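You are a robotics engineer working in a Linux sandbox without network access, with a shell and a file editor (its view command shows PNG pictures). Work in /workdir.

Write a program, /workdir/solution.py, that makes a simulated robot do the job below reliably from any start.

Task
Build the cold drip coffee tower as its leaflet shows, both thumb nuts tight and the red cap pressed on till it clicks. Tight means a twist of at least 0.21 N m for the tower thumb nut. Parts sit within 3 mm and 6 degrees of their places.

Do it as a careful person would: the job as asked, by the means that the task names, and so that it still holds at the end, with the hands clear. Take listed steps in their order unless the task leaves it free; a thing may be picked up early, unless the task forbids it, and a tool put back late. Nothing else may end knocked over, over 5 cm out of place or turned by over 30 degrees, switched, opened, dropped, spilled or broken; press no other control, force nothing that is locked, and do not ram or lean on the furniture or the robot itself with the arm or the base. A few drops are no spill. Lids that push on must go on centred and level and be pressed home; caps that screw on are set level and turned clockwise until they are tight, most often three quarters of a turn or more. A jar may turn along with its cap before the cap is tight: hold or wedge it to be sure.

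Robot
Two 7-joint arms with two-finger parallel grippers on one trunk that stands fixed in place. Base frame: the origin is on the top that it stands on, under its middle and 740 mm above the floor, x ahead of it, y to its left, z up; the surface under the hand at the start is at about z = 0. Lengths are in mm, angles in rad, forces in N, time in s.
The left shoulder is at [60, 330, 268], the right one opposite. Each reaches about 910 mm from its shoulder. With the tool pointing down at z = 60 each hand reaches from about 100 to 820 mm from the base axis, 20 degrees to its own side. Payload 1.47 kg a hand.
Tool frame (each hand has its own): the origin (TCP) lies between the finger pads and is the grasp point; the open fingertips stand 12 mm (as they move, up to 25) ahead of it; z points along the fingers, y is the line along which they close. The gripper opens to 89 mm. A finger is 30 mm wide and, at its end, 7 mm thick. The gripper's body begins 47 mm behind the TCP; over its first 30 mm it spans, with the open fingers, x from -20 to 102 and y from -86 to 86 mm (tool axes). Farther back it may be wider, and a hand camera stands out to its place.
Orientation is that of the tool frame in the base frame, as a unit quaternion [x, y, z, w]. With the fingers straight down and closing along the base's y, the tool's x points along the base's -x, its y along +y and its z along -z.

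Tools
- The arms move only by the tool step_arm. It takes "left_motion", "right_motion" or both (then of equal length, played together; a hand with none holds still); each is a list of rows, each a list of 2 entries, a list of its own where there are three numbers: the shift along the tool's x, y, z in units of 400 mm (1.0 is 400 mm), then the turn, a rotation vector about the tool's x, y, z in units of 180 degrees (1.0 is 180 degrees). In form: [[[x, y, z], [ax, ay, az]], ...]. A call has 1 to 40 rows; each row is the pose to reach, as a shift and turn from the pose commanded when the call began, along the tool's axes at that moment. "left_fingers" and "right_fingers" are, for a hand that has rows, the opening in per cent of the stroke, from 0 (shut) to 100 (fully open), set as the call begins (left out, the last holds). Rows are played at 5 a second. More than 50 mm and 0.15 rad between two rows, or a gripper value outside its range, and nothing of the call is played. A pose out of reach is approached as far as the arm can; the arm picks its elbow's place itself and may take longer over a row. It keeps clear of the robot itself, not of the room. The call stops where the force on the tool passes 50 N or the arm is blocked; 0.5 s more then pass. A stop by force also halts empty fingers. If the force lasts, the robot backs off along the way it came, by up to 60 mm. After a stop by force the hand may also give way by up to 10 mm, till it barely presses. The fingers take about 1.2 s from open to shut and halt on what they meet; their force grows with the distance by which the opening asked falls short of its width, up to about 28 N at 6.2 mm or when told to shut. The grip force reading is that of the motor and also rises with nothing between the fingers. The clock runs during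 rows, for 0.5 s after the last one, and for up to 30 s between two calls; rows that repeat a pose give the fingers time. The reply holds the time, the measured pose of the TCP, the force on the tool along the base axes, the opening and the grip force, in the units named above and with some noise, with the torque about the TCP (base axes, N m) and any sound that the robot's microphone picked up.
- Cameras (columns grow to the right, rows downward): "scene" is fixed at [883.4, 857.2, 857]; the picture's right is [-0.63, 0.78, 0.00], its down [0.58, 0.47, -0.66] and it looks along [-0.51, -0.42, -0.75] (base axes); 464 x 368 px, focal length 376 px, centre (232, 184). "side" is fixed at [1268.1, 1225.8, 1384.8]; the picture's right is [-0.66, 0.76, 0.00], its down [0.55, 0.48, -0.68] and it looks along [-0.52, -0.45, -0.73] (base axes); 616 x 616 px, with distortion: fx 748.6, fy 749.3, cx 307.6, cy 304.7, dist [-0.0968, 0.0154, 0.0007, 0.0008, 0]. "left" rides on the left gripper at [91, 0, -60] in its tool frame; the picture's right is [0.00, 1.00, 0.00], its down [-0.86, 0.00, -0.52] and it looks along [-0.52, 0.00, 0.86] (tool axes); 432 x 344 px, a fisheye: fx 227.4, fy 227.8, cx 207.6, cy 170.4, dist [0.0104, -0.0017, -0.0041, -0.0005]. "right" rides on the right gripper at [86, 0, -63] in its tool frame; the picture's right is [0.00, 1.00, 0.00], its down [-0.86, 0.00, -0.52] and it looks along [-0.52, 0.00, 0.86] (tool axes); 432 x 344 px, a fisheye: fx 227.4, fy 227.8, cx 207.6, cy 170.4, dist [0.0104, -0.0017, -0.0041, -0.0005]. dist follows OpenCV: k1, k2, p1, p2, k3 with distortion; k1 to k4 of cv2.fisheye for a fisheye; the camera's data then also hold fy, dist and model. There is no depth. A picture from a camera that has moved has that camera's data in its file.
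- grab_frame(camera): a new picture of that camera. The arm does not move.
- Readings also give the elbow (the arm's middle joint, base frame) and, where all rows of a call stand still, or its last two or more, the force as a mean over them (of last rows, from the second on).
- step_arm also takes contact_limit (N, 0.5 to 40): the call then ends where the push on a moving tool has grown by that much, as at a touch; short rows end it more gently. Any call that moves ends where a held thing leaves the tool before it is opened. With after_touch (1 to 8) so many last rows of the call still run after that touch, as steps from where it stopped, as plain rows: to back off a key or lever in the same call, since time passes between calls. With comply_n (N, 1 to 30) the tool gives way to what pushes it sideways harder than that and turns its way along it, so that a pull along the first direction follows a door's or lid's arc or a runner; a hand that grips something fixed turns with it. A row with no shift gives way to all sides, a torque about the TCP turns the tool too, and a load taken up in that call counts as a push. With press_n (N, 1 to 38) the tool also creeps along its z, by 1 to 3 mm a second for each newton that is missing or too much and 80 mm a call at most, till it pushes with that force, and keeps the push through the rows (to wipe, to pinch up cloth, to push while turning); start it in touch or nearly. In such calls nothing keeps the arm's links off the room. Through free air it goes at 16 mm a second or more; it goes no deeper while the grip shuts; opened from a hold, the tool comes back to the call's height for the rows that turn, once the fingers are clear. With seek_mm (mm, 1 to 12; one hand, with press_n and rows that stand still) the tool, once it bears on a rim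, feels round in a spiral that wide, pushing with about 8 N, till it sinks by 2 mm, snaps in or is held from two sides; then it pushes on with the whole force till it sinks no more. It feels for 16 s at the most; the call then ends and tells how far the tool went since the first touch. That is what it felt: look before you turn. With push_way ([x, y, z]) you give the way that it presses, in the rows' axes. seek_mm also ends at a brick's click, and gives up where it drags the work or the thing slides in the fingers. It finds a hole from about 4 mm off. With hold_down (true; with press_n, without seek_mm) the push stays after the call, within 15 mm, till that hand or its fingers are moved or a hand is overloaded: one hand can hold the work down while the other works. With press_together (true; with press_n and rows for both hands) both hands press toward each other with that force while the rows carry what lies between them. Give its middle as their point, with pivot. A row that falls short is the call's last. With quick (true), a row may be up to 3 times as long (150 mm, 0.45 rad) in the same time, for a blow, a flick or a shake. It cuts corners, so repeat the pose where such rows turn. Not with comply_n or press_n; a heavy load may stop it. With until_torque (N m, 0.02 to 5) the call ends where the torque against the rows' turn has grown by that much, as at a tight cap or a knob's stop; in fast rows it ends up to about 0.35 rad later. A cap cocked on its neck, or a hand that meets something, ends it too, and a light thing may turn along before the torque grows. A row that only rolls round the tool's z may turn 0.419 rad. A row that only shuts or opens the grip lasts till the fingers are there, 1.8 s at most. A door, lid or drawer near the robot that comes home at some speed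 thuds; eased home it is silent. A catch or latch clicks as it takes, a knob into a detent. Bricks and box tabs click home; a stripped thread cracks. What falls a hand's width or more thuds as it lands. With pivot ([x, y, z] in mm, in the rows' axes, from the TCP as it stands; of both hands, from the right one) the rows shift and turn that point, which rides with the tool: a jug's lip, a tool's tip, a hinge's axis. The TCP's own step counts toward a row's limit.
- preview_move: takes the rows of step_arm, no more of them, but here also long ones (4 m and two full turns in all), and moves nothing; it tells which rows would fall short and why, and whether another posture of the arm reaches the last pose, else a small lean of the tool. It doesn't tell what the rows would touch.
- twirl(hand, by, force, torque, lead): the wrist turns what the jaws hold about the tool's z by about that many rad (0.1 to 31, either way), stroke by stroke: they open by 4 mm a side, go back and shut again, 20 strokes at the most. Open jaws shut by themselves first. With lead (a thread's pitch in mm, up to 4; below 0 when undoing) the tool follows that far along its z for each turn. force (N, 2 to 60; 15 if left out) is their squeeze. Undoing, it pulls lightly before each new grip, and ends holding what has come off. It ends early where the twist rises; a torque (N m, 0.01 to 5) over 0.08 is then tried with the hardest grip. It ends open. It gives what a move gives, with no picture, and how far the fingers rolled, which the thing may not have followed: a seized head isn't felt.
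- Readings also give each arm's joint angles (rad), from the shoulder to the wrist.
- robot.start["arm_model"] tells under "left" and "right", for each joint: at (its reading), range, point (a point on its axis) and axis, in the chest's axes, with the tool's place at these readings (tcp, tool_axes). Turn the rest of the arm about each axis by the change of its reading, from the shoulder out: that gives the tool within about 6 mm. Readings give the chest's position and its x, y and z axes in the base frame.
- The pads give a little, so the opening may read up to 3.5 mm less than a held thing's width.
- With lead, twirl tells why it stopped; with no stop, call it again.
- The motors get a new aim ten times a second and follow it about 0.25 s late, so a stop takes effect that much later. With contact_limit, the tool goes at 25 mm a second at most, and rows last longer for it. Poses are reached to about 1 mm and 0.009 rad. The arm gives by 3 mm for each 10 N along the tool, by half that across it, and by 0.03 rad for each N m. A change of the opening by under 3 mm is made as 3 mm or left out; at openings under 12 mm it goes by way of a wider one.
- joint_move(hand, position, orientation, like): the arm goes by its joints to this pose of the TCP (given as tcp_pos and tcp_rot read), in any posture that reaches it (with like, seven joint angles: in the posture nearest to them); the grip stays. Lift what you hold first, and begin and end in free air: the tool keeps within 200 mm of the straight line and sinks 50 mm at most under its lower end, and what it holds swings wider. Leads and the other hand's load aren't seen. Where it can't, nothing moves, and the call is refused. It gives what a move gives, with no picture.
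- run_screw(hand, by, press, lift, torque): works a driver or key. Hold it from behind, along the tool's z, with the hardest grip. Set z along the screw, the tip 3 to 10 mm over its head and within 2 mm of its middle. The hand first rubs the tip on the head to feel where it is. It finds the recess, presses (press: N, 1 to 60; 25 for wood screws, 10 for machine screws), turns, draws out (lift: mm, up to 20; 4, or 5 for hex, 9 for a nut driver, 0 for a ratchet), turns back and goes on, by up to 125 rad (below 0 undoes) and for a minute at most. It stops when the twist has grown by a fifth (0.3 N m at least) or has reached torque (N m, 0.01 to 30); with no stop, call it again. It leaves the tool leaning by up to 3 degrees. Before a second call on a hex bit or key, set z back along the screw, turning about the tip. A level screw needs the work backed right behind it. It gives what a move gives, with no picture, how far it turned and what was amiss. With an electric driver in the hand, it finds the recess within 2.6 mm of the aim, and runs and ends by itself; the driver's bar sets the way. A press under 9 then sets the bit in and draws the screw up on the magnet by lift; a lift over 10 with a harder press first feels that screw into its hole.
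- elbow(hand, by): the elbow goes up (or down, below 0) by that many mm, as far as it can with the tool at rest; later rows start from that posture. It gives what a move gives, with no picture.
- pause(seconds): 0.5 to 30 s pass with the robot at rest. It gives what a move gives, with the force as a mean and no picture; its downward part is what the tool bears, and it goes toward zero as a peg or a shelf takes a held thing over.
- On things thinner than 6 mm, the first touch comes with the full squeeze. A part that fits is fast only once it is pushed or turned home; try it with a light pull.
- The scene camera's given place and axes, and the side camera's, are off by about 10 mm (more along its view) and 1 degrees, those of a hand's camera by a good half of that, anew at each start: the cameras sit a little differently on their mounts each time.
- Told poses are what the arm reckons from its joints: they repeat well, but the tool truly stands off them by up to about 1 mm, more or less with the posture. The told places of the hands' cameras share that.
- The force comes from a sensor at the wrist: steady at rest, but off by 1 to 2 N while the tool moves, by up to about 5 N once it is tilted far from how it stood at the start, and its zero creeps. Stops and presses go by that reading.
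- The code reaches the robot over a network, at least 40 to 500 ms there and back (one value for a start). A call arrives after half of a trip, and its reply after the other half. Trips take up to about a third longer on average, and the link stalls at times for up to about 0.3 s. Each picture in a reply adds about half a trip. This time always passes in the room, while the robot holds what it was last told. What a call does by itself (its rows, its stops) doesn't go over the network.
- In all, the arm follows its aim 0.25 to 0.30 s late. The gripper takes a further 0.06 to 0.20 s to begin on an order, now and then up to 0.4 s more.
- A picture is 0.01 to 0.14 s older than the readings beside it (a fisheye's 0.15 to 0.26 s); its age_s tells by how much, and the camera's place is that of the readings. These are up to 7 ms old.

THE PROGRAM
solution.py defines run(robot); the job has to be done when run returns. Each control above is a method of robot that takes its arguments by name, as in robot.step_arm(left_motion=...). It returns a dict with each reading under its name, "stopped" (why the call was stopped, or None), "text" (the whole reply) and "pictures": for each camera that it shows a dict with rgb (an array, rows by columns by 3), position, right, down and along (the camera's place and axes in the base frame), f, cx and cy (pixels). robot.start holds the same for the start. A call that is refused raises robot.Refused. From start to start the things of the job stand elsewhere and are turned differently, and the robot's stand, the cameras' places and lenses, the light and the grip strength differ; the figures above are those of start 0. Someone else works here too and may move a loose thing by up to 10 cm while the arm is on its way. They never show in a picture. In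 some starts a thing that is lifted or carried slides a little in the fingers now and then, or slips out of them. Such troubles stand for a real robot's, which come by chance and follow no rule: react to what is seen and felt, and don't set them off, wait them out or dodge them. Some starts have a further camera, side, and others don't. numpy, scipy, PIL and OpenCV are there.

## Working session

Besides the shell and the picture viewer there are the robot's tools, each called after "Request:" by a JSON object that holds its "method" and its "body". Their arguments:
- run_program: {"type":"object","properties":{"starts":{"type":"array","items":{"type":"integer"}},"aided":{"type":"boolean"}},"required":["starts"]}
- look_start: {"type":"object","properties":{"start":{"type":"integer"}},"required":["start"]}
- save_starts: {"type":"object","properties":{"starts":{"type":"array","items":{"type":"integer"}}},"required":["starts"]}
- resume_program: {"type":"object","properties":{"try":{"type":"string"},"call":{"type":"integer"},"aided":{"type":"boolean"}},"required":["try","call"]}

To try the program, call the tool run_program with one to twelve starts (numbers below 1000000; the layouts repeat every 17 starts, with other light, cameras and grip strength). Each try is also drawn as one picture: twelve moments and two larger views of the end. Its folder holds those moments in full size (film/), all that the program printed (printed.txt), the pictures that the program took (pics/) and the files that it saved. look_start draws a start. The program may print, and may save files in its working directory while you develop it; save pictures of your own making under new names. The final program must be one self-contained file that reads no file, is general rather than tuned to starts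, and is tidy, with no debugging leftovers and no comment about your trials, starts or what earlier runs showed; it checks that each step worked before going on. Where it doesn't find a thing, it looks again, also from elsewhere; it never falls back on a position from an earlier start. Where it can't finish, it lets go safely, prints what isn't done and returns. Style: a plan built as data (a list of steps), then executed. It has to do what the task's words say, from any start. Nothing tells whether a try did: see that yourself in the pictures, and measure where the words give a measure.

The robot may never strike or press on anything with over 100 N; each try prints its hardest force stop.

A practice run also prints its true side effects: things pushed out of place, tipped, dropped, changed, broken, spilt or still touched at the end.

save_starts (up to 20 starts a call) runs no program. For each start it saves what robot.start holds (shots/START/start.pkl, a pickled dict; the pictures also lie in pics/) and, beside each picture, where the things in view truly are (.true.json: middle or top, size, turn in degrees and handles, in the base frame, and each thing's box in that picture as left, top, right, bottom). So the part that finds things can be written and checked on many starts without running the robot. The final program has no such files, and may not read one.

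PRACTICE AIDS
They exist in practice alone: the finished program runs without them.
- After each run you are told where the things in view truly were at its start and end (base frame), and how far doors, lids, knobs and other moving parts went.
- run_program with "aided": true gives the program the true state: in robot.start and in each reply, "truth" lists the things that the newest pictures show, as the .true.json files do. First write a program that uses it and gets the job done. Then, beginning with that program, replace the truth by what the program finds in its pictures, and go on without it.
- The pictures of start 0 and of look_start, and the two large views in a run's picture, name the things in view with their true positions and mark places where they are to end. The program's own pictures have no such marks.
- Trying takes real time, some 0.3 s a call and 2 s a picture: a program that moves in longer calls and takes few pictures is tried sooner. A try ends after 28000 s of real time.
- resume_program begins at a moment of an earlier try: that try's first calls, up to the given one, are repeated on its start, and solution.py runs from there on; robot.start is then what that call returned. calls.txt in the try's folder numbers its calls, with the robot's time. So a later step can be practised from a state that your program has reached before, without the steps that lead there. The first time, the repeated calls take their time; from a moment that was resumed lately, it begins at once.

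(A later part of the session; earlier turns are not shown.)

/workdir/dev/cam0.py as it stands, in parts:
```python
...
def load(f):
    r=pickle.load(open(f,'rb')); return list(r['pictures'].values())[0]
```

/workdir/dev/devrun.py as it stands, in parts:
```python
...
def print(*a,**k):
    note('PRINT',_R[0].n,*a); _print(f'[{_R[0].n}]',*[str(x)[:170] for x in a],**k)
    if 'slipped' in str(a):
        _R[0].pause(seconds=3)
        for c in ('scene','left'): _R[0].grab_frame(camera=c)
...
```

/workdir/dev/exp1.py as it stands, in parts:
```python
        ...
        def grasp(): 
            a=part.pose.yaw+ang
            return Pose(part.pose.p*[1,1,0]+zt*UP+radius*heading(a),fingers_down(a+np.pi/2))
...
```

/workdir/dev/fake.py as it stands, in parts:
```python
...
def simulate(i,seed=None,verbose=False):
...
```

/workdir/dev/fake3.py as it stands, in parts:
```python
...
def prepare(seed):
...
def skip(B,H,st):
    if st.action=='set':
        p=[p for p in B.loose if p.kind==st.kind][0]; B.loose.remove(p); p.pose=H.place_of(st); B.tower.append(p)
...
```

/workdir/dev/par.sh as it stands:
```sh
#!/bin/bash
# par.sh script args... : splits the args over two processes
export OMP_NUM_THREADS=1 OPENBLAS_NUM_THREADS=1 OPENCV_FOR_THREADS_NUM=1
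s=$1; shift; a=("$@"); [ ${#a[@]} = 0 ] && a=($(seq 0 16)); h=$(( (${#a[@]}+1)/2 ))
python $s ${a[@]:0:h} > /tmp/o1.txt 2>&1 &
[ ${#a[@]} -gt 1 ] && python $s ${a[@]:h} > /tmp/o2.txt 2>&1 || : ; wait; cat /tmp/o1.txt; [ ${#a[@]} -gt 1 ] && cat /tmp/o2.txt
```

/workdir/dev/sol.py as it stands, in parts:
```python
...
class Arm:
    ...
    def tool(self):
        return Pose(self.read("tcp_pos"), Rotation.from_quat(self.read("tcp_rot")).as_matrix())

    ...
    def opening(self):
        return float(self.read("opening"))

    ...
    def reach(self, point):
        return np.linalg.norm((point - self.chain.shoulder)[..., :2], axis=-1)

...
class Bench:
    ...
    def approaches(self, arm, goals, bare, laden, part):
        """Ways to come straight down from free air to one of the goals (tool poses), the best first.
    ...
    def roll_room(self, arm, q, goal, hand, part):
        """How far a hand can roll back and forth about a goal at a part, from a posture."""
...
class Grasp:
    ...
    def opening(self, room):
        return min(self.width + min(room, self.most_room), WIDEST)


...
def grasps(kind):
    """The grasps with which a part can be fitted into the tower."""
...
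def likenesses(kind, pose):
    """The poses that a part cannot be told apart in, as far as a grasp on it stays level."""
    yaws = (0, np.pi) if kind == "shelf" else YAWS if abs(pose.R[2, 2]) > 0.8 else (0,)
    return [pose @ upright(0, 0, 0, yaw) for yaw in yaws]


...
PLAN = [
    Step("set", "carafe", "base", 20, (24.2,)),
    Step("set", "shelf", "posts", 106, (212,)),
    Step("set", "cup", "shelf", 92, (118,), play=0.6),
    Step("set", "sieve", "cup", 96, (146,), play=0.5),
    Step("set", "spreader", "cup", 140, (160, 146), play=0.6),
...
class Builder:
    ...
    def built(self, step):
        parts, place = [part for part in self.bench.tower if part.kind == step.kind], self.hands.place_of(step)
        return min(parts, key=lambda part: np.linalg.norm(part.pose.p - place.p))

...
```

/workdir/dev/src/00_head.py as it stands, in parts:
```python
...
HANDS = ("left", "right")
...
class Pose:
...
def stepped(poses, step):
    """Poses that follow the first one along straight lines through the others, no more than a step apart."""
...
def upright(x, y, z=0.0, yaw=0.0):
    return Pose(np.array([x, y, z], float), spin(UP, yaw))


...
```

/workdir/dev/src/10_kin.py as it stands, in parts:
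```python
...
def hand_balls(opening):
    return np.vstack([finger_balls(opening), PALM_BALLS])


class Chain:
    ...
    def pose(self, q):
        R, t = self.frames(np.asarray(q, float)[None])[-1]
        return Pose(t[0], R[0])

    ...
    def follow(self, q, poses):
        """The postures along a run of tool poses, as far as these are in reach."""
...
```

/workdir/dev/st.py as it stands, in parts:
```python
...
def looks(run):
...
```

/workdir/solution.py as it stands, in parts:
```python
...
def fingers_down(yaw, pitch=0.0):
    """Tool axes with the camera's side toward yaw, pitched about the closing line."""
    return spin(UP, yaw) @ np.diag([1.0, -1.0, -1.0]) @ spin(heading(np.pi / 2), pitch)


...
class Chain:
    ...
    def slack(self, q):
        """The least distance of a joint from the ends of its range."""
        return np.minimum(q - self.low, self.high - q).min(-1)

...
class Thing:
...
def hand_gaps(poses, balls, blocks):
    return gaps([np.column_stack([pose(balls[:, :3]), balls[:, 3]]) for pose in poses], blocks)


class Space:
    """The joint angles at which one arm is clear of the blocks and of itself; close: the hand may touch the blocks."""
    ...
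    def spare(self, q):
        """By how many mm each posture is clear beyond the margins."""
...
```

View /workdir/runs/035_start312/film.png

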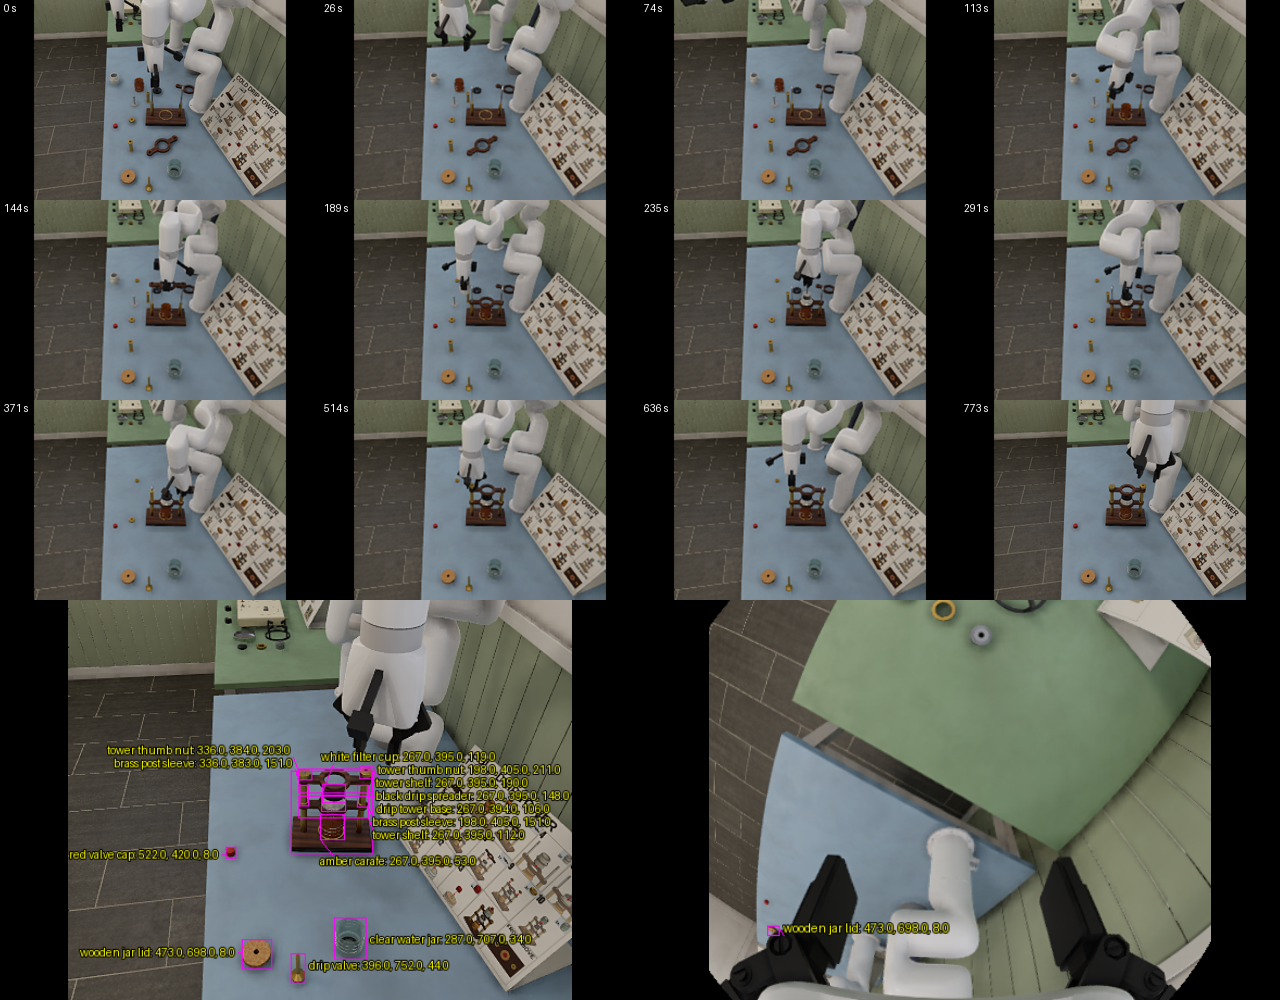

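```bash
cd /workdir/dev; cat fake3.py; cat rec.py; cat devrun.py; cat mk.py
```

```text
"""random layouts drawn from the pooled ones, through the real retry loop"""
from fake import *
import io,contextlib
POOL={}
for i in range(17):
    (cx,cy,w,h,a),leaf,T=world(i); tb=upright(cx,cy,0,a)
    for t in T: POOL.setdefault(t.kind,[]).append(tb.inv()(t.pose.p))
def layout(seed,B):
    R=np.random.default_rng(seed); (cx,cy,w,h,a),leaf,T=world(seed%17); tb=upright(cx,cy,0,a)
    B.top=block(cx,cy,0,0,half=(w,h),yaw=a); B.room=[block(*tb([0,h+1000-WALL_TRIM,0])[:2],0,2000,half=(3000,1000),yaw=a)]; B.furniture=[leaf]; B.tower=[]; B.loose=[]
    for t in T:
        for _ in range(2000):
            if seed<1000: t.pose=upright(*(t.pose.p[:2]+R.normal(size=2)),0,t.pose.yaw+R.normal()*.01); break
            P=POOL[t.kind]; t.pose=upright(*tb(P[R.integers(len(P))]+R.normal(size=3)*(20 if t.kind=='base' else 35))[:2],0,R.uniform(-3.2,3.2)); bl=thing_balls(t); P=np.column_stack([t.pose(bl[:,:3]),bl[:,3]])
            reach=min(arm.reach(t.pose.p) for arm in B.arms)
            if gaps([P],[x for u in B.things for x in thing_blocks(u)])[0]>28 and (B.floor_space(P[:,:3]*FLAT)-P[:,3]).min()>(28 if t.kind!='base' else 45) and reach<(640 if t.kind!='base' else 520) and (t.kind!='base' or reach>200 and np.hypot(*t.pose.p[:2])>190): break
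        (B.tower if t.kind=='base' else B.loose).append(t)
def prepare(seed):
    F=Fake(seed%17); b=Builder(F); B=b.bench; notes=[]
    for arm in B.arms[::-1]:
        arm.look=lambda:None; assert len(b.scout.look_round(arm,SURVEY_SPOTS[arm.side],420,4))==4; arm.rest=arm.q
    layout(seed,B)
    for arm in B.arms[::-1]: B.park(arm)
    B.missing=[]
    H=b.hands; sol.fit=lambda *a,**k:[]; b.scout.measure=lambda *a:None; H.confirm=lambda *a:None; b.scout.follow_tower=lambda v:1; H.sight_load=lambda *a:1; b.scout.forget=lambda p:None
    b.inspect=lambda arm,part,lows=0:(1,part.pose if part.kind!='nut' or not F.tight else upright(*part.pose.p[:2],196))
    H.lower=lambda arm,goal,level:(arm.move(goal),0)[1]
    take=H.take; carry=H.carry
    def tk(part,e): F.width=e.grasp.width; g=e.grasp.tool; notes.append(f"{'f'*int(e.above[5]<0)}{e.arm.side[0].upper()}{'' if abs(g.R[2,0])<.01 else f'{g.R[2,0]:+.1f}'}"); return take(part,e)
    def cr(arm,*a):
        n=F.jm; carry(arm,*a)
        if F.jm>n: notes[-1]+=f's{F.jm-n}'
        if arm.q[5]<0: notes[-1]+='f'
    H.take=tk; H.carry=cr
    return F,b,B,H,notes
_path=Space.path; KEEP=0
def path(s,a,b,**k):
    t=time.time(); w=_path(s,a,b,**k)
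    if KEEP and (w is None or len(w)>2):
        with open(f'/tmp/paths_{os.getpid()}.pkl','ab') as f: pickle.dump((s,a,b,w,time.time()-t),f)
    return w
import os
Space.path=path
def skip(B,H,st):
    if st.action=='set':
        p=[p for p in B.loose if p.kind==st.kind][0]; B.loose.remove(p); p.pose=H.place_of(st); B.tower.append(p)
def simulate(seed,until=None):
    F,b,B,H,notes=prepare(seed); out=[]; t0=time.time(); bad=0
    for k,st in enumerate(PLAN):
        if k==until: return F,b,B,H
        notes.clear(); F.width=30*(st.action=='tighten'); F.strokes=0; F.tight=False; s=io.StringIO()
        try:
            with contextlib.redirect_stdout(s): b.carry_out(st)
            if s.getvalue(): out.append(f"{k}:{st.kind}({'/'.join(l.split(': ')[1][:28] for l in s.getvalue().splitlines())})")
        except Trouble as e:
            bad+=1; P=[p.pose.p[:2].round() for p in B.loose if p.kind==st.kind]
            out.append(f"[[{k}:{st} {P}: {'/'.join(dict.fromkeys(l.split(': ')[1][:36] for l in s.getvalue().splitlines()))}]]")
            for arm in B.arms: arm.load=None; F.q[arm.side]=arm.rest; B.link.call('pause',seconds=0); arm.aim=arm.tool
            skip(B,H,st)
    print('FAIL' if bad else 'ok',seed,B.base.pose.p[:2].round(),*out,f'| {F.t:.0f}s odd {getattr(F,"odd",0)} cpu {time.time()-t0:.0f}',flush=True)
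if __name__=='__main__':
    for a in sys.argv[1:]: simulate(int(a))
import pickle, time as _time
REPLAY=None
class Rec:
    """development recorder; with REPLAY=(run folder, call) it feeds the logged replies first"""
    def __init__(s, robot):
        s._r=robot; s.Refused=robot.Refused; s.old=[]; s.start=robot.start
        if REPLAY:
            log=[]
            with open(f'/workdir/runs/{REPLAY[0]}/log.pkl','rb') as f:
                while len(log)<=REPLAY[1]: log.append(pickle.load(f))
            s.start=log[0][2]; s.old=log[1:]
        s.log=[]; s.f=open('log.pkl','wb'); s.add(('start',{},s.start))
    def add(s,e): s.log.append((e[0],None,{'truth':e[2].get('truth',[])})); pickle.dump(e,s.f); s.f.flush()
    def __getattr__(s,name):
        f=getattr(s._r,name)
        def g(**kw):
            if s.old:
                n,k,r=s.old.pop(0)
                assert n==name,(n,name,len(s.log))
                if not s.old: print('---- live from here',flush=True)
            else:
                try: r=f(**kw)
                except s.Refused as e: r={'refused':str(e)}
            s.add((name,kw,r))
            if 'refused' in r: raise s.Refused(r['refused'])
            return r
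        return g
    @property
    def n(s): return len(s.log)-1
np.set_printoptions(precision=1, suppress=True, linewidth=200)
_run=run; _carry=Builder.carry_out; STOP=None; SKIP=set(); _R=[None]; _B=[None]
def note(*a): open('notes.txt','a').write(' '.join(map(str,a))+'\n')
_KEY={'base':'base','carafe':'carafe','shelf':'shelf','cup':'cup','sieve':'sieve','spreader':'spreader','sleeve':'sleeve','nut':'nut','jar':'water jar','valve':'drip valve','lid':'lid','cap':'cap'}
def true_of(kind,p):
    for n,k,r in _R[0].log[::-1]:
        if n=='grab_frame':
            T=[t for t in r.get('truth',[]) if t['name'].endswith(_KEY[kind])]
            if not T: return '(no truth)'
            t=min(T,key=lambda t:np.linalg.norm(np.r_[t['centre'][:2],t['foot_top_z'][0]]-p)); return f"err {p-np.r_[t['centre'][:2],t['foot_top_z'][0]]} true z {t['foot_top_z'][0]} tilt {t['tilt']}"
def _dump(tag,**k):
    B=_B[0].bench; P=lambda p:None if p is None else (p.p,p.R)
    with open('looks.pkl','ab') as f: pickle.dump(dict(tag=tag,n=_R[0].n,tower=[(t.kind,P(t.pose)) for t in B.tower],loose=[(t.kind,P(t.pose)) for t in B.loose],furniture=[(t.kind,P(t.pose)) for t in B.furniture],top=B.top,room=B.room,missing=list(B.missing),arms=[dict(mount=P(a.mount.pose),paint=a.mount.paint,hold=P(a.hold),load=a.load and B.loose.index(a.load) if a.load in B.loose else None,rest=a.rest) for a in B.arms],**k),f)
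def _wrap(cls,name,say):
    f=getattr(cls,name)
    def g(self,*a,**k):
        if name in('inspect','sight_load','confirm','sight'): _dump(name)
        r=f(self,*a,**k); note('  ',_R[0].n,name,*say(self,r,*a)); return r
    setattr(cls,name,g)
_wrap(Builder,'inspect',lambda s,r,arm,part,*a:(part.kind,round(float(r[0]),2),'seen-thought',r[1].p-part.pose.p,true_of(part.kind,r[1].p)))
_wrap(Hands,'sight_load',lambda s,r,arm,*a:(round(float(r),2),'hold',arm.hold.p,'tilt',round(np.degrees(arm.load.pose.tilt),1),true_of(arm.load.kind,arm.load.pose.p)))
_wrap(Hands,'confirm',lambda s,r,arm,part:(arm.side,true_of(part.kind,part.pose.p)))
_wrap(Hands,'sight',lambda s,r,arm,step:('place-base',r.p-s.place_of(step).p,'base',true_of('base',s.bench.base.pose.p)))
_wrap(Hands,'lower',lambda s,r,arm,*a:(round(float(r),1),'F',arm.read('contact_force')))
_wrap(Hands,'carry',lambda s,r,arm,*a:(arm.side,np.round(arm.q,1)))
def _co(self,step):
    R=self.bench.link.robot; _B[0]=self
    if STOP and str(step).startswith(STOP): raise Trouble('dev stop')
    note(f'== {R.n} {self.bench.link.reading["time_s"]:.0f}s {step}'); _dump('step',step=str(step))
    if step.kind in SKIP: return
    try: return _carry(self,step)
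    except Trouble as e:
        print('GAVE UP',step,e)
        raise
        SKIP.update({'cup':['sieve','spreader'],'jar':['valve','lid','cap'],'valve':['cap'],'cap':['cap']}.get(step.kind,[]))
        if step.kind=='nut' and step.action=='set': SKIP.add('nut')
        self.empty_hands()
Builder.carry_out=_co
_print=print
def print(*a,**k):
    note('PRINT',_R[0].n,*a); _print(f'[{_R[0].n}]',*[str(x)[:170] for x in a],**k)
    if 'slipped' in str(a):
        _R[0].pause(seconds=3)
        for c in ('scene','left'): _R[0].grab_frame(camera=c)
def run(robot):
    _R[0]=Rec(robot)
    _run(_R[0])
"""solution.py = src parts + dev additions"""
import sys,glob
src=''.join(open(f).read() for f in sorted(glob.glob('/workdir/dev/src/*.py')))
for f in sys.argv[1:]: src+='\n\n'+(f if '=' in f else open('/workdir/dev/'+f).read())
open('/workdir/solution.py','w').write(src)
compile(src,'s','exec')
```

```bash
cd /workdir/dev; cat fake.py; cat S.py | head -30; time ./par.sh fake3.py 6 23 40 57 74 91 2>&1 | tail -12
```

```text
"""kinematic stand-in for the robot: checks planning on the recorded layouts"""
from S import *
import time
class Refused(Exception): pass
class Fake:
    Refused=Refused
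    def __init__(s,i):
        s.start=start(i); s.ch=chains(s.start); s.q={h:np.array(s.start[h+'_joint angles']) for h in HANDS}; s.open={h:88.8 for h in HANDS}; s.t=0; s.worst=(99,''); s.jm=0; s.n=0; s.tight=False
    def reply(s,stopped=None,text=''):
        r={'stopped':stopped,'text':text,'time_s':s.t}; s.n+=1
        for h in HANDS:
            p=s.ch[h].pose(s.q[h]); r|={h+'_tcp_pos':p.p,h+'_tcp_rot':Rotation.from_matrix(p.R).as_quat(),h+'_joint angles':s.q[h],h+'_opening':s.open[h],h+'_contact_force':np.zeros(3),h+'_gripper_force':0,h+'_moment':np.zeros(3)}
        return r
    def step_arm(s,**k):
        h=[h for h in HANDS if h+'_motion' in k][0]; p0=s.ch[h].pose(s.q[h]); rows=k[h+'_motion']; assert len(rows)<=40; assert np.linalg.norm(np.diff([[0,0,0]]+[r[0] for r in rows],axis=0),axis=1).max()*400<50
        Q=s.ch[h].follow(s.q[h],[p0@Pose(400*np.array(a),turn(np.pi*np.array(b))) for a,b in rows]); s.t+=.2*len(rows)+.8
        if len(Q)<len(rows) or s.ch[h].slack(Q).min()<-.06:
            a,b=rows[-1]; Q,_=s.ch[h].solve(p0@Pose(400*np.array(a),turn(np.pi*np.array(b)))); s.odd=getattr(s,'odd',0)+1
            if not len(Q): return s.reply('out of reach')
            Q=Q[[np.argmin(np.abs(Q-s.q[h]).sum(1))]]
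        s.q[h]=Q[-1]
        if h+'_fingers' in k: s.open[h]=max(k[h+'_fingers']*.888,s.width if k[h+'_fingers']==0 else 0)
        if 'until_torque' in k: s.strokes+=1; s.tight=s.strokes>3
        r=s.reply(); r['heard']='snap'*(s.open[h]==0); r[h+'_moment']=np.array([0,0,.3*(s.tight and 'until_torque' in k)]); return r
    def joint_move(s,hand,like,**k):
        like=np.array(like)
        if abs(like[1])<.05:
            d=(like[0]-s.q[hand][0])*(1-abs(like[1])/.05); q,ok=s.ch[hand].pursue((like+[-d,0,d,0,0,0,0])[None],*vars(s.ch[hand].pose(like)).values()); like=q[0]
        s.q[hand]=like; s.jm+=1; s.t+=2; return s.reply()
    def pause(s,seconds): s.t+=seconds; return s.reply()
    def twirl(s,**k): s.t+=150; return s.reply('the twist at the wrist rose')
def world(i,seed=None):
    d=pickle.load(open(f'/workdir/dev/lay/{i}.pkl','rb')); T=[Thing(k,upright(*p[:2],0,y)) for k,p,y in d['things']]
    return d['table'],Thing('leaflet',upright(*d['leaflet'][0][:2],0,d['leaflet'][1])),T
def simulate(i,seed=None,verbose=False):
    F=Fake(i); b=Builder(F); B=b.bench; (cx,cy,w,h,a),leaf,T=world(i); notes=[]
    for arm in B.arms[::-1]:
        arm.look=lambda:None; assert len(b.scout.look_round(arm,SURVEY_SPOTS[arm.side],420,4))==4; arm.rest=arm.q
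    B.top=block(cx,cy,0,0,half=(w,h),yaw=a); B.room=[block(*upright(cx,cy,0,a)([0,h+1000-WALL_TRIM,0])[:2],0,2000,half=(3000,1000),yaw=a)]; B.furniture=[leaf]
    B.tower=[t for t in T if t.kind=='base']; B.loose=[t for t in T if t.kind!='base']
    if seed is not None:
        R=np.random.default_rng(seed)
        for t in B.tower+B.loose:
            for _ in range(200):
                old=t.pose; t.pose=upright(*(old.p[:2]+R.normal(size=2)*(20 if t.kind=='base' else 40)),0,R.uniform(-3.2,3.2)); bl=thing_balls(t); P=np.column_stack([t.pose(bl[:,:3]),bl[:,3]])
                if gaps([P],[x for u in B.things if u is not t for x in thing_blocks(u)])[0]>22 and (B.floor_space(P[:,:3]*[1,1,0])-P[:,3]).min()>(25 if t.kind!='base' else 40): break
                t.pose=old
    for arm in B.arms[::-1]: B.park(arm)
    B.missing=[]
    H=b.hands; sol.fit=lambda *a,**k:[]; b.scout.measure=lambda *a:None; H.confirm=lambda *a:None; b.scout.follow_tower=lambda v:1; H.sight_load=lambda *a:1
    b.inspect=lambda arm,part,lows=0:(1,part.pose if part.kind!='nut' or not F.tight else upright(*part.pose.p[:2],196))
    H.lower=lambda arm,goal,level:(arm.move(goal),0)[1]
    take=H.take; carry=H.carry
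    def tk(part,e): F.width=e.grasp.width; g=e.grasp.tool; notes.append(f"{'f'*int(e.above[5]<0)}{e.arm.side[0].upper()}{'' if abs(g.R[2,0])<.01 else f'{g.R[2,0]:+.1f}'}"); return take(part,e)
    def cr(arm,*a):
        n=F.jm; carry(arm,*a)
        if F.jm>n: notes[-1]+=f's{F.jm-n}'
        if arm.q[5]<0: notes[-1]+='f'
    sc=H.screw; H.screw=lambda arm,nut,middle,way:(notes.append(f'{arm.side[0]}{sum(B.roll_room(arm,arm.q,middle,arm.hand(),nut)):.1f}'),sc(arm,nut,middle,way))[1]
    H.take=tk; H.carry=cr; out=[]; t0=time.time()
    for st in PLAN:
        notes.clear(); F.width=30*(st.action=='tighten'); F.strokes=0; F.tight=False
        try: getattr(b,st.action)(st); out.append(st.kind[:3]+':'+'>'.join(notes) if notes else st.action[:3])
        except Trouble as e:
            out.append(f'[[{st}: {e}]]')
            for arm in B.arms: arm.load=None; F.q[arm.side]=arm.rest; B.link.call('pause',seconds=0); arm.aim=arm.tool
            if st.action=='set':
                p=[p for p in B.loose if p.kind==st.kind][0]; B.loose.remove(p); p.pose=H.place_of(st); B.tower.append(p)
    print(i,seed,B.base.pose.p[:2].round(),' '.join(out),f'| sim {F.t:.0f}s {F.n} calls odd {getattr(F,"odd",0)} cpu {time.time()-t0:.0f}s',flush=True)
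if __name__=='__main__':
    for a in sys.argv[1:]:
        a=int(a); simulate(a%17,a if a>16 else None)
"""loads the source parts as one module"""
import glob,sys,types,os
src=''.join(open(f).read() for f in sorted(glob.glob('/workdir/dev/src/*.py')))
if open('/workdir/dev/sol.py').read()!=src:
    tmp=f'/workdir/dev/sol.{os.getpid()}'; open(tmp,'w').write(src); os.replace(tmp,'/workdir/dev/sol.py')
sys.path.insert(0,'/workdir/dev')
from sol import *
import sol, pickle
np.set_printoptions(precision=2, suppress=True, linewidth=200)
def start(i): return pickle.load(open(f'/workdir/shots/{i}/start.pkl','rb'))
def chains(s): 
    ch=Pose(np.array(s['chest position']),np.eye(3))
    return {h:Chain(s['arm_model'][h],ch) for h in HANDS}
ok 6 [268. 396.] | 803s odd 0 cpu 16
ok 23 [268. 394.] | 792s odd 0 cpu 18
ok 40 [266. 393.] | 798s odd 0 cpu 22
ok 57 [267. 394.] | 782s odd 0 cpu 18
ok 74 [267. 394.] | 786s odd 0 cpu 18
ok 91 [267. 395.] | 788s odd 0 cpu 18
real	0m57.662s
user	1m49.229s
sys	0m2.179s
```

Request:
{"method": "save_starts", "body": {"starts": [312]}}

```text
shots/312: start.pkl, pics/000_scene.true.json, pics/000_right.true.json, pics/000_left.true.json, pics/000_side.true.json
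```

```bash
cd /workdir/dev; cat > roll312.py <<'EOF'
from fake3 import *
import fake
st0=fake.start
for i in (6,312):
    s=st0(i); print(i,s['chest position'],{h:np.round(s['arm_model'][h]['point'][1],1) for h in HANDS}, [np.round(s[h+'_joint angles'],2) for h in HANDS])
fake.start=lambda i:st0(312)
for seed in map(int,sys.argv[1:]):
    F,b,B,H=simulate(seed,until=9)
    for k in (9,11):
        if k==11: skip(B,H,PLAN[10])
        nut=b.built(PLAN[k]); grasp=grasps('nut')[0]; op=grasp.opening(10); bare=hand_balls(op)
        goals=[pose@grasp.tool for pose in likenesses('nut',nut.pose)]
        print('nut',nut.pose.p)
        for arm in B.arms:
            ways=B.approaches(arm,goals,bare,bare,nut); print(arm.side,'reach',arm.reach(nut.pose.p).round(),len(ways))
            rows=[]
            for w in ways[:400]:
                r=sum(B.roll_room(arm,w.bottom,w.goal,bare,nut)); 
                mid=Pose(upright(*nut.pose.p[:2],199)(grasp.tool.p),w.goal.R)
                q=arm.chain.follow(w.top,stepped([arm.chain.pose(w.top),mid],20))
                r2=sum(B.roll_room(arm,q[-1],mid,bare,nut)) if len(q) else -1
                rows.append((w.cost+4/(r+.05)-1.4,w.cost,r,r2,w.goal.yaw,*w.bottom))
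            for r in sorted(rows)[:6]: print('  ',np.array(r))
EOF
python roll312.py 6
```

```text
6 [-0.0, -0.0, 268.0] {'left': array([ 60., 330.,   0.]), 'right': array([  60., -330.,    0.])} [array([-0.98, -0.44,  0.29,  2.17,  0.12,  1.4 ,  2.41]), array([ 0.82,  0.13,  0.08,  1.56, -0.01,  1.46, -2.25])]
312 [0.1, -0.1, 268.0] {'left': array([ 60., 330.,   0.]), 'right': array([  60., -330.,    0.])} [array([-0.93, -0.58,  0.33,  2.23,  0.18,  1.46,  2.48]), array([ 0.61,  0.22,  0.14,  1.44, -0.03,  1.49, -2.4 ])]
nut [199.22 408.49 203.5 ]
left reach 160.0 90
   [ 2.24  2.13  2.6   2.6  -0.18  1.46  0.82 -2.53  2.6  -2.69 -1.3   1.59]
   [ 2.41  2.3   2.6   1.8  -0.44  1.46  0.82 -2.53  2.6  -2.69 -1.3   1.33]
   [ 2.44  2.21  2.4   2.4   0.08  1.46  0.82 -2.53  2.6  -2.69 -1.3   1.85]
   [ 2.6   2.37  2.4   2.4   1.39  0.36 -0.69 -0.49  2.57  2.81 -1.22 -1.67]
   [ 2.7   2.32  2.2   2.2   1.13  0.65 -0.82 -0.61  2.6   2.69 -1.3  -1.68]
   [ 2.74  2.36  2.2   2.2   0.86  0.65 -0.82 -0.61  2.6   2.69 -1.3  -1.94]
right reach 752.0 0
nut [336.89 383.06 203.5 ]
left reach 282.0 503
   [ 1.21  1.21  2.8   2.8  -0.18 -0.81 -0.78  0.51  2.61  0.37  1.26 -0.73]
   [ 1.22  1.22  2.8   2.8  -0.18 -0.46 -0.69  0.23  2.62  0.16  1.2  -0.52]
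   [ 1.24  1.24  2.8   2.8  -0.44 -0.81 -0.78  0.51  2.61  0.37  1.26 -0.99]
   [ 1.24  1.24  2.8   2.8   0.08 -0.81 -0.78  0.51  2.61  0.37  1.26 -0.46]
   [ 1.25  1.25  2.8   2.8  -0.44 -0.46 -0.69  0.23  2.62  0.16  1.2  -0.79]
   [ 1.25  1.25  2.8   2.8   0.08 -0.46 -0.69  0.23  2.62  0.16  1.2  -0.26]
right reach 765.0 0
```

```bash
cd /workdir; cp solution.py dev/old/final_035.py; cp -r dev/src dev/old/src_035; python dev/mk.py rec.py devrun.py; md5sum solution.py
```

```text
4c34cfa971d99a2587dee6a9a42905c4  solution.py
```

Request:
{"method": "run_program", "body": {"starts": [312], "aided": true}}

```text
start 312: the program ran to its end; ended at 972 s after 599 calls; force stops 0; side effects: none; picture: runs/037_start312/film.png
truly, at the start (base frame, mm): drip tower base middle [267.0, 394.0, 106.0], turned -9.0 degrees; amber carafe middle [379.0, 143.0, 33.0], turned 176.0 degrees; tower shelf middle [88.0, 187.0, 6.0], turned 147.0 degrees; white filter cup middle [521.0, 60.0, 27.0], turned 17.0 degrees; stemmed sieve middle [417.0, 272.0, 32.0], turned 159.0 degrees; black drip spreader middle [279.0, 180.0, 8.0], turned -4.0 degrees; brass post sleeve middle [341.0, 258.0, 33.0], turned 20.0 degrees; brass post sleeve middle [454.0, 568.0, 33.0], turned -66.0 degrees; tower shelf middle [311.0, 564.0, 6.0], turned -154.0 degrees; clear water jar middle [287.0, 707.0, 34.0], turned -104.0 degrees; drip valve middle [396.0, 752.0, 44.0], turned -170.0 degrees; wooden jar lid middle [473.0, 698.0, 8.0], turned -81.0 degrees; tower thumb nut middle [387.0, 69.0, 8.0], turned 102.0 degrees; tower thumb nut middle [439.0, 393.0, 8.0], turned -140.0 degrees; red valve cap middle [522.0, 420.0, 8.0], turned -32.0 degrees
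truly, at the end (base frame, mm): drip tower base middle [267.0, 394.0, 106.0], turned -9.0 degrees; amber carafe middle [267.0, 394.0, 53.0], turned -133.0 degrees; tower shelf middle [268.0, 394.0, 190.0], turned -9.0 degrees; white filter cup middle [268.0, 395.0, 119.0], turned 157.0 degrees; stemmed sieve middle [268.0, 395.0, 128.0], turned -164.0 degrees; black drip spreader middle [268.0, 395.0, 147.0], turned 62.0 degrees; brass post sleeve middle [337.0, 383.0, 151.0], turned 27.0 degrees; brass post sleeve middle [198.0, 405.0, 151.0], turned 91.0 degrees; tower shelf middle [267.0, 395.0, 112.0], turned -9.0 degrees; clear water jar middle [268.0, 394.0, 212.0], turned -128.0 degrees; drip valve middle [268.0, 395.0, 226.0], turned -164.0 degrees; wooden jar lid middle [268.0, 394.0, 248.0], turned -74.0 degrees; tower thumb nut middle [198.0, 405.0, 203.0], turned 178.0 degrees; tower thumb nut middle [336.0, 383.0, 203.0], turned -121.0 degrees; red valve cap middle [268.0, 395.0, 270.0], turned 5.0 degrees
[599] The tower is built.
```

```bash
cd /workdir; cat > dev/probe_q.py <<'EOF'
import numpy as np
def run(robot):
    s=robot.start
    for k in ('left_joint angles','left_tcp_pos','left_tcp_rot','left_opening','right_joint angles','right_tcp_pos'): print(k,np.round(s[k],3).tolist())
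EOF
cp dev/probe_q.py solution.py; sed -n 360,400p runs/035_start312/calls.txt | tr '\n' ';'; grep -n -A14 "tighten the nut" runs/037_start312/notes.txt | cut -c1-200
```

```text
360 632.2 s step_arm;361 632.2 s grab_frame;362 635.8 s step_arm;363 637.0 s joint_move;364 638.7 s joint_move;365 640.3 s joint_move;366 642.0 s joint_move;367 643.6 s step_arm;368 643.6 s grab_frame;369 646.0 s step_arm;370 646.0 s grab_frame;371 648.3 s step_arm;372 650.7 s step_arm;373 650.7 s grab_frame;374 652.1 s step_arm;375 657.4 s step_arm;376 661.2 s step_arm;377 662.2 s pause;378 662.3 s grab_frame;379 664.7 s step_arm;380 664.8 s grab_frame;381 666.0 s step_arm;382 667.4 s step_arm;383 668.2 s step_arm;384 669.2 s step_arm;385 671.6 s step_arm;386 673.0 s step_arm;387 674.6 s step_arm;388 674.6 s grab_frame;389 676.2 s step_arm;390 677.9 s joint_move;391 679.5 s joint_move;392 681.2 s joint_move;393 682.9 s joint_move;394 684.1 s step_arm;395 685.3 s step_arm;396 685.4 s grab_frame;397 687.9 s step_arm;398 689.3 s step_arm;399 691.2 s joint_move;400 693.5 s joint_move;95:== 289 454s tighten the nut on one post
96-   294 inspect nut 0.78 seen-thought [ 0.3 -0.   0.5] err [0.8 0.4 1.2] true z 203.0 tilt 0
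97-   344 inspect nut 0.78 seen-thought [ 0.8 -0.2 -6.3] err [1.5 0.3 1. ] true z 196.0 tilt 0
98-== 344 574s set the nut on the other post
99-   354 confirm left err [-0.6 -0.8 -0. ] true z 0.0 tilt 0
100-   356 confirm left err [-0.4 -0.1 -0. ] true z 0.0 tilt 0
101-   362 carry left [ 1.6  0.8 -2.6  2.5 -2.8 -1.3  1.8]
102-   364 sight_load 0.76 hold [-0.7  0.  26.1] tilt 0.5 err [ 0.2 -0.5  0.3] true z 230.0 tilt 0
103-   364 sight place-base [-0.5 -0.1  0. ] base err [ 1.4 -0.   0.4] true z 0.0 tilt 0
104-   366 sight_load 0.75 hold [-0.7  0.1 26.1] tilt 0.2 err [-0.4 -0.3  0.1] true z 216.0 tilt 1
105-   366 sight place-base [-0.7 -0.1  0. ] base err [ 1.3 -0.1  0.5] true z 0.0 tilt 0
106-   368 lower 0.0 F [0.  0.1 0. ]
107-   371 inspect nut 0.74 seen-thought [-0.4  0.1  0.6] err [ 0.8 -0.1  1.1] true z 203.0 tilt 0
108:== 371 615s tighten the nut on the other post
109-   376 inspect nut 0.76 seen-thought [-0.7  0.  -0.2] err [ 0.2 -0.   0.6] true z 203.0 tilt 0
110-   451 inspect nut 0.69 seen-thought [ 0.2  0.1 -6.2] err [ 1.2 -0.3  1. ] true z 196.0 tilt 0
111-== 451 764s set the jar
112-   460 confirm left err [-0.2 -0.3 -0. ] true z 0.0 tilt 0
113-   462 confirm left err [ 0.1 -0.1 -0.1] true z 0.0 tilt 0
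114-   472 carry left [ 1.6  1.4 -2.5  2.6  0.6  1.8  1.5]
115-   474 sight_load 0.56 hold [-0.3 -0.1 56.7] tilt 0.2 err [0.1 0.  1. ] true z 214.0 tilt 0
116-   474 sight place-base [ 0.6 -0.3  0. ] base err [-0.2  0.4  0.4] true z 0.0 tilt 0
117-   476 sight_load 0.58 hold [-0.2 -0.1 56.6] tilt 0.2 err [0.3 0.  0.2] true z 200.0 tilt 0
118-   476 sight place-base [ 0.6 -0.3  0. ] base err [0.1 0.4 0.3] true z 0.0 tilt 0
119-   478 lower 0.5 F [-0.4  0.4  0.3]
120-   481 inspect jar 0.52 seen-thought [0.5 0.1 0.1] err [-0.4  0.4  0.1] true z 178.0 tilt 0
121-== 481 808s set the valve
122-   492 confirm left err [-0.2  0.5 -0. ] true z 0.0 tilt 0
```

Request:
{"method": "resume_program", "body": {"try": "035_start312", "call": 397}}

```text
start 312: the program ran to its end; ended at 688 s after 0 calls; force stops 0; side effects: none; picture: runs/038_start312/film.png
truly, at the start (base frame, mm): drip tower base middle [267.0, 394.0, 106.0], turned -9.0 degrees; amber carafe middle [379.0, 143.0, 33.0], turned 176.0 degrees; tower shelf middle [88.0, 187.0, 6.0], turned 147.0 degrees; white filter cup middle [521.0, 60.0, 27.0], turned 17.0 degrees; stemmed sieve middle [417.0, 272.0, 32.0], turned 159.0 degrees; black drip spreader middle [279.0, 180.0, 8.0], turned -4.0 degrees; brass post sleeve middle [341.0, 258.0, 33.0], turned 20.0 degrees; brass post sleeve middle [454.0, 568.0, 33.0], turned -66.0 degrees; tower shelf middle [311.0, 564.0, 6.0], turned -154.0 degrees; clear water jar middle [287.0, 707.0, 34.0], turned -104.0 degrees; drip valve middle [396.0, 752.0, 44.0], turned -170.0 degrees; wooden jar lid middle [473.0, 698.0, 8.0], turned -81.0 degrees; tower thumb nut middle [387.0, 69.0, 8.0], turned 102.0 degrees; tower thumb nut middle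 [439.0, 393.0, 8.0], turned -140.0 degrees; red valve cap middle [522.0, 420.0, 8.0], turned -32.0 degrees
truly, at the end (base frame, mm): drip tower base middle [267.0, 394.0, 106.0], turned -9.0 degrees; amber carafe middle [267.0, 395.0, 53.0], turned -133.0 degrees; tower shelf middle [267.0, 395.0, 190.0], turned -9.0 degrees; white filter cup middle [267.0, 395.0, 119.0], turned 157.0 degrees; stemmed sieve middle [268.0, 395.0, 128.0], turned -165.0 degrees; black drip spreader middle [267.0, 395.0, 148.0], turned 62.0 degrees; brass post sleeve middle [336.0, 383.0, 151.0], turned 40.0 degrees; brass post sleeve middle [198.0, 405.0, 151.0], turned -89.0 degrees; tower shelf middle [267.0, 395.0, 112.0], turned -9.0 degrees; clear water jar middle [287.0, 707.0, 34.0], turned -104.0 degrees; drip valve middle [396.0, 752.0, 44.0], turned -170.0 degrees; wooden jar lid middle [473.0, 698.0, 8.0], turned -81.0 degrees; tower thumb nut middle [198.0, 405.0, 211.0], turned -147.0 degrees; tower thumb nut middle [336.0, 384.0, 203.0], turned -111.0 degrees; red valve cap middle [522.0, 420.0, 8.0], turned -32.0 degrees; cold drip tower leaflet middle [-43.0, 617.0, 133.0], turned 102.0 degrees
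left_joint angles [-1.267, -0.665, 0.442, 2.574, -2.857, -1.199, 2.491]
left_tcp_pos [198.4, 404.8, 225.6]
left_tcp_rot [0.983, 0.182, -0.001, -0.001]
left_opening 39.2
right_joint angles [-1.023, -0.223, 0.016, 1.576, 0.007, 1.789, -0.003]
right_tcp_pos [265.3, -650.0, 468.0]
```

Request:
{"method": "resume_program", "body": {"try": "035_start312", "call": 406}}

```text
start 312: the program ran to its end; ended at 703 s after 0 calls; force stops 0; side effects: none; picture: runs/039_start312/film.png
truly, at the start (base frame, mm): drip tower base middle [267.0, 394.0, 106.0], turned -9.0 degrees; amber carafe middle [379.0, 143.0, 33.0], turned 176.0 degrees; tower shelf middle [88.0, 187.0, 6.0], turned 147.0 degrees; white filter cup middle [521.0, 60.0, 27.0], turned 17.0 degrees; stemmed sieve middle [417.0, 272.0, 32.0], turned 159.0 degrees; black drip spreader middle [279.0, 180.0, 8.0], turned -4.0 degrees; brass post sleeve middle [341.0, 258.0, 33.0], turned 20.0 degrees; brass post sleeve middle [454.0, 568.0, 33.0], turned -66.0 degrees; tower shelf middle [311.0, 564.0, 6.0], turned -154.0 degrees; clear water jar middle [287.0, 707.0, 34.0], turned -104.0 degrees; drip valve middle [396.0, 752.0, 44.0], turned -170.0 degrees; wooden jar lid middle [473.0, 698.0, 8.0], turned -81.0 degrees; tower thumb nut middle [387.0, 69.0, 8.0], turned 102.0 degrees; tower thumb nut middle [439.0, 393.0, 8.0], turned -140.0 degrees; red valve cap middle [522.0, 420.0, 8.0], turned -32.0 degrees
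truly, at the end (base frame, mm): drip tower base middle [267.0, 394.0, 106.0], turned -9.0 degrees; amber carafe middle [267.0, 395.0, 53.0], turned -133.0 degrees; tower shelf middle [267.0, 395.0, 190.0], turned -9.0 degrees; white filter cup middle [267.0, 395.0, 119.0], turned 157.0 degrees; stemmed sieve middle [268.0, 395.0, 128.0], turned -165.0 degrees; black drip spreader middle [267.0, 395.0, 148.0], turned 62.0 degrees; brass post sleeve middle [336.0, 383.0, 151.0], turned 40.0 degrees; brass post sleeve middle [198.0, 405.0, 151.0], turned -89.0 degrees; tower shelf middle [267.0, 395.0, 112.0], turned -9.0 degrees; clear water jar middle [287.0, 707.0, 34.0], turned -104.0 degrees; drip valve middle [396.0, 752.0, 44.0], turned -170.0 degrees; wooden jar lid middle [473.0, 698.0, 8.0], turned -81.0 degrees; tower thumb nut middle [198.0, 405.0, 211.0], turned -147.0 degrees; tower thumb nut middle [336.0, 384.0, 203.0], turned -111.0 degrees; red valve cap middle [522.0, 420.0, 8.0], turned -32.0 degrees; cold drip tower leaflet middle [-43.0, 617.0, 133.0], turned 102.0 degrees
left_joint angles [-1.084, -0.613, 0.337, 2.567, -2.932, -1.173, -2.353]
left_tcp_pos [197.2, 405.8, 225.3]
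left_tcp_rot [0.668, 0.744, -0.003, 0.0]
left_opening 39.2
right_joint angles [-1.021, -0.222, 0.016, 1.576, 0.007, 1.789, -0.003]
right_tcp_pos [265.3, -650.0, 468.0]
```

```bash
cd /workdir; cp dev/old/final_035.py solution.py; cd dev; cat > roll312b.py <<'EOF'
from fake3 import *
import fake
st0=fake.start
fake.start=lambda i:st0(312)
F,b,B,H,notes=prepare(6)
L=[]
with open('/workdir/runs/037_start312/looks.pkl','rb') as f:
    while True:
        try: L.append(pickle.load(f))
        except EOFError: break
d=[x for x in L if x['tag']=='step' and x['step'].startswith('tighten the nut on the other')][0]
T=lambda l:[Thing(k,Pose(*p)) for k,p in l]
B.tower,B.loose,B.furniture,B.top,B.room=T(d['tower']),T(d['loose']),T(d['furniture']),d['top'],d['room']
for a,x in zip(B.arms,d['arms']): a.rest=x['rest']
arm=B.arms[0]; nut=B.tower[-1]; print(nut.kind,nut.pose.p, arm.chain.low,arm.chain.high)
grasp=grasps('nut')[0]; op=grasp.opening(10); bare=hand_balls(op)
for q in ([-1.267, -0.665, 0.442, 2.574, -2.857, -1.199, 2.491],[-1.084, -0.613, 0.337, 2.567, -2.932, -1.173, -2.353]):
    q=np.array(q); P=arm.chain.pose(q); print(P.p)
    mid=Pose(upright(*nut.pose.p[:2],199)(grasp.tool.p),fingers_down(P.yaw)); print('mid',mid.p)
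    blocks=B.blocks(arm,[nut]); S=Space(arm.chain,bare,blocks,close=True)
    print('room',B.roll_room(arm,q,mid,bare,nut),'slack',arm.chain.slack(q),'spare',S.spare(q))
    for side in (-1,1):
        poses=[mid@upright(0,0,0,side*a) for a in np.arange(8)*.2]; Q=arm.chain.follow(q,poses)
        print(side,'slack',arm.chain.slack(Q),'spare',S.spare(Q),'gap',hand_gaps(poses,bare,blocks))
goals=[pose@grasp.tool for pose in likenesses('nut',nut.pose)]
for cr in (False,True):
  B.cramped=cr
  for arm in B.arms:
    ways=B.approaches(arm,goals,bare,bare,nut); print(arm.side,'reach',arm.reach(nut.pose.p).round(),len(ways))
    rows=[]
    for w in ways[:400]:
        r=sum(B.roll_room(arm,w.bottom,w.goal,bare,nut)); 
        rows.append((w.cost+4/(r+.05)-1.4,w.cost,r,w.goal.yaw,*w.bottom,arm.chain.slack(w.bottom),Space(arm.chain,bare,B.blocks(arm,[nut]),close=True).spare(w.bottom)[0]))
    for r in sorted(rows)[:10]: print('  ',np.array(r))
EOF
python roll312b.py
```

```text
nut [199.   405.21 203.5 ] [-2.97 -1.94 -2.97  0.05 -2.97 -1.58 -2.65] [2.97 1.98 2.97 3.06 2.97 3.03 2.65]
[198.67 404.84 225.76]
mid [199.   405.21 225.63]
room [0.0, 0.0] slack 0.11732999999999993 spare [-7.43]
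-1 slack [ 0.12  0.02 -0.12 -0.26 -0.4  -0.53 -0.67 -0.8 ] spare [ -7.13 -16.54 -23.51 -27.37 -27.81 -25.05 -32.33 -44.69] gap [6.81 6.27 6.27 6.27 6.27 6.27 6.27 6.27]
1 slack [ 0.12  0.09  0.06  0.03  0.01 -0.02 -0.04 -0.07] spare [ -7.13  -4.07 -10.76 -15.94 -17.18 -13.78  -5.96   1.62] gap [ 6.81  8.82 10.43 10.43  9.38  7.19  6.27  6.27]
[197.34 406.   225.39]
mid [199.   405.21 225.63]
room [np.float64(0.0), np.float64(0.2)] slack 0.0423300000000002 spare [6.4]
-1 slack [0.05 0.07 0.1  0.13 0.16 0.19 0.22 0.25] spare [  6.05  -8.07 -23.93 -37.2  -45.63 -46.83 -40.81 -36.95] gap [ 6.27  6.27  6.27  6.27  6.93  9.01 10.43 10.43]
1 slack [ 0.05  0.02 -0.01 -0.15 -0.3  -0.46 -0.62 -0.77] spare [ 6.05  6.26  6.27  8.38 12.69 19.1  18.87 19.19] gap [6.27 6.27 6.27 6.27 6.27 6.27 6.29 7.59]
left reach 158.0 81
   [ 2.7   2.15  2.   -0.16  1.48  0.83 -2.54  2.6  -2.69 -1.3   1.64  0.28 22.84]
   [ 2.79  2.24  2.    0.1   1.48  0.83 -2.54  2.6  -2.69 -1.3   1.9   0.28 15.78]
   [ 2.88  2.33  2.    1.15  0.37 -0.7  -0.49  2.58  2.82 -1.22 -1.89  0.16 24.68]
   [ 3.06  2.29  1.8  -0.42  1.48  0.83 -2.54  2.6  -2.69 -1.3   1.37  0.28 11.8 ]
   [ 3.14  2.38  1.8   0.89  0.66 -0.83 -0.61  2.6   2.69 -1.3  -1.9   0.28 15.78]
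   [ 3.2   2.43  1.8   1.41  0.37 -0.7  -0.49  2.58  2.82 -1.22 -1.63  0.16 12.28]
   [ 3.2   2.44  1.8   0.63  0.66 -0.83 -0.61  2.6   2.69 -1.3  -2.16  0.28 11.65]
   [ 3.34  1.98  1.4  -0.16  1.57  1.59 -2.59  2.8   0.58  1.88 -1.55  0.26  5.43]
   [ 3.37  2.01  1.4  -0.42  1.57  1.59 -2.59  2.8   0.58  1.88 -1.81  0.26  5.44]
   [ 3.37  2.01  1.4   0.1   1.57  1.59 -2.59  2.8   0.58  1.88 -1.29  0.26  5.41]
right reach 748.0 0
left reach 158.0 136
   [ 2.7   2.15  2.   -0.16  1.48  0.83 -2.54  2.6  -2.69 -1.3   1.64  0.28 22.84]
   [ 2.79  2.24  2.    0.1   1.48  0.83 -2.54  2.6  -2.69 -1.3   1.9   0.28 15.78]
   [ 2.88  2.33  2.    1.15  0.37 -0.7  -0.49  2.58  2.82 -1.22 -1.89  0.16 24.68]
   [ 3.06  2.29  1.8  -0.42  1.48  0.83 -2.54  2.6  -2.69 -1.3   1.37  0.28 11.8 ]
   [ 3.14  2.38  1.8   0.89  0.66 -0.83 -0.61  2.6   2.69 -1.3  -1.9   0.28 15.78]
   [ 3.2   2.43  1.8   1.41  0.37 -0.7  -0.49  2.58  2.82 -1.22 -1.63  0.16 12.28]
   [ 3.2   2.44  1.8   0.63  0.66 -0.83 -0.61  2.6   2.69 -1.3  -2.16  0.28 11.65]
   [ 3.34  1.98  1.4  -0.16  1.57  1.59 -2.59  2.8   0.58  1.88 -1.55  0.26  5.43]
   [ 3.37  2.01  1.4  -0.42  1.57  1.59 -2.59  2.8   0.58  1.88 -1.81  0.26  5.44]
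   [ 3.37  2.01  1.4   0.1   1.57  1.59 -2.59  2.8   0.58  1.88 -1.29  0.26  5.41]
right reach 748.0 0
```

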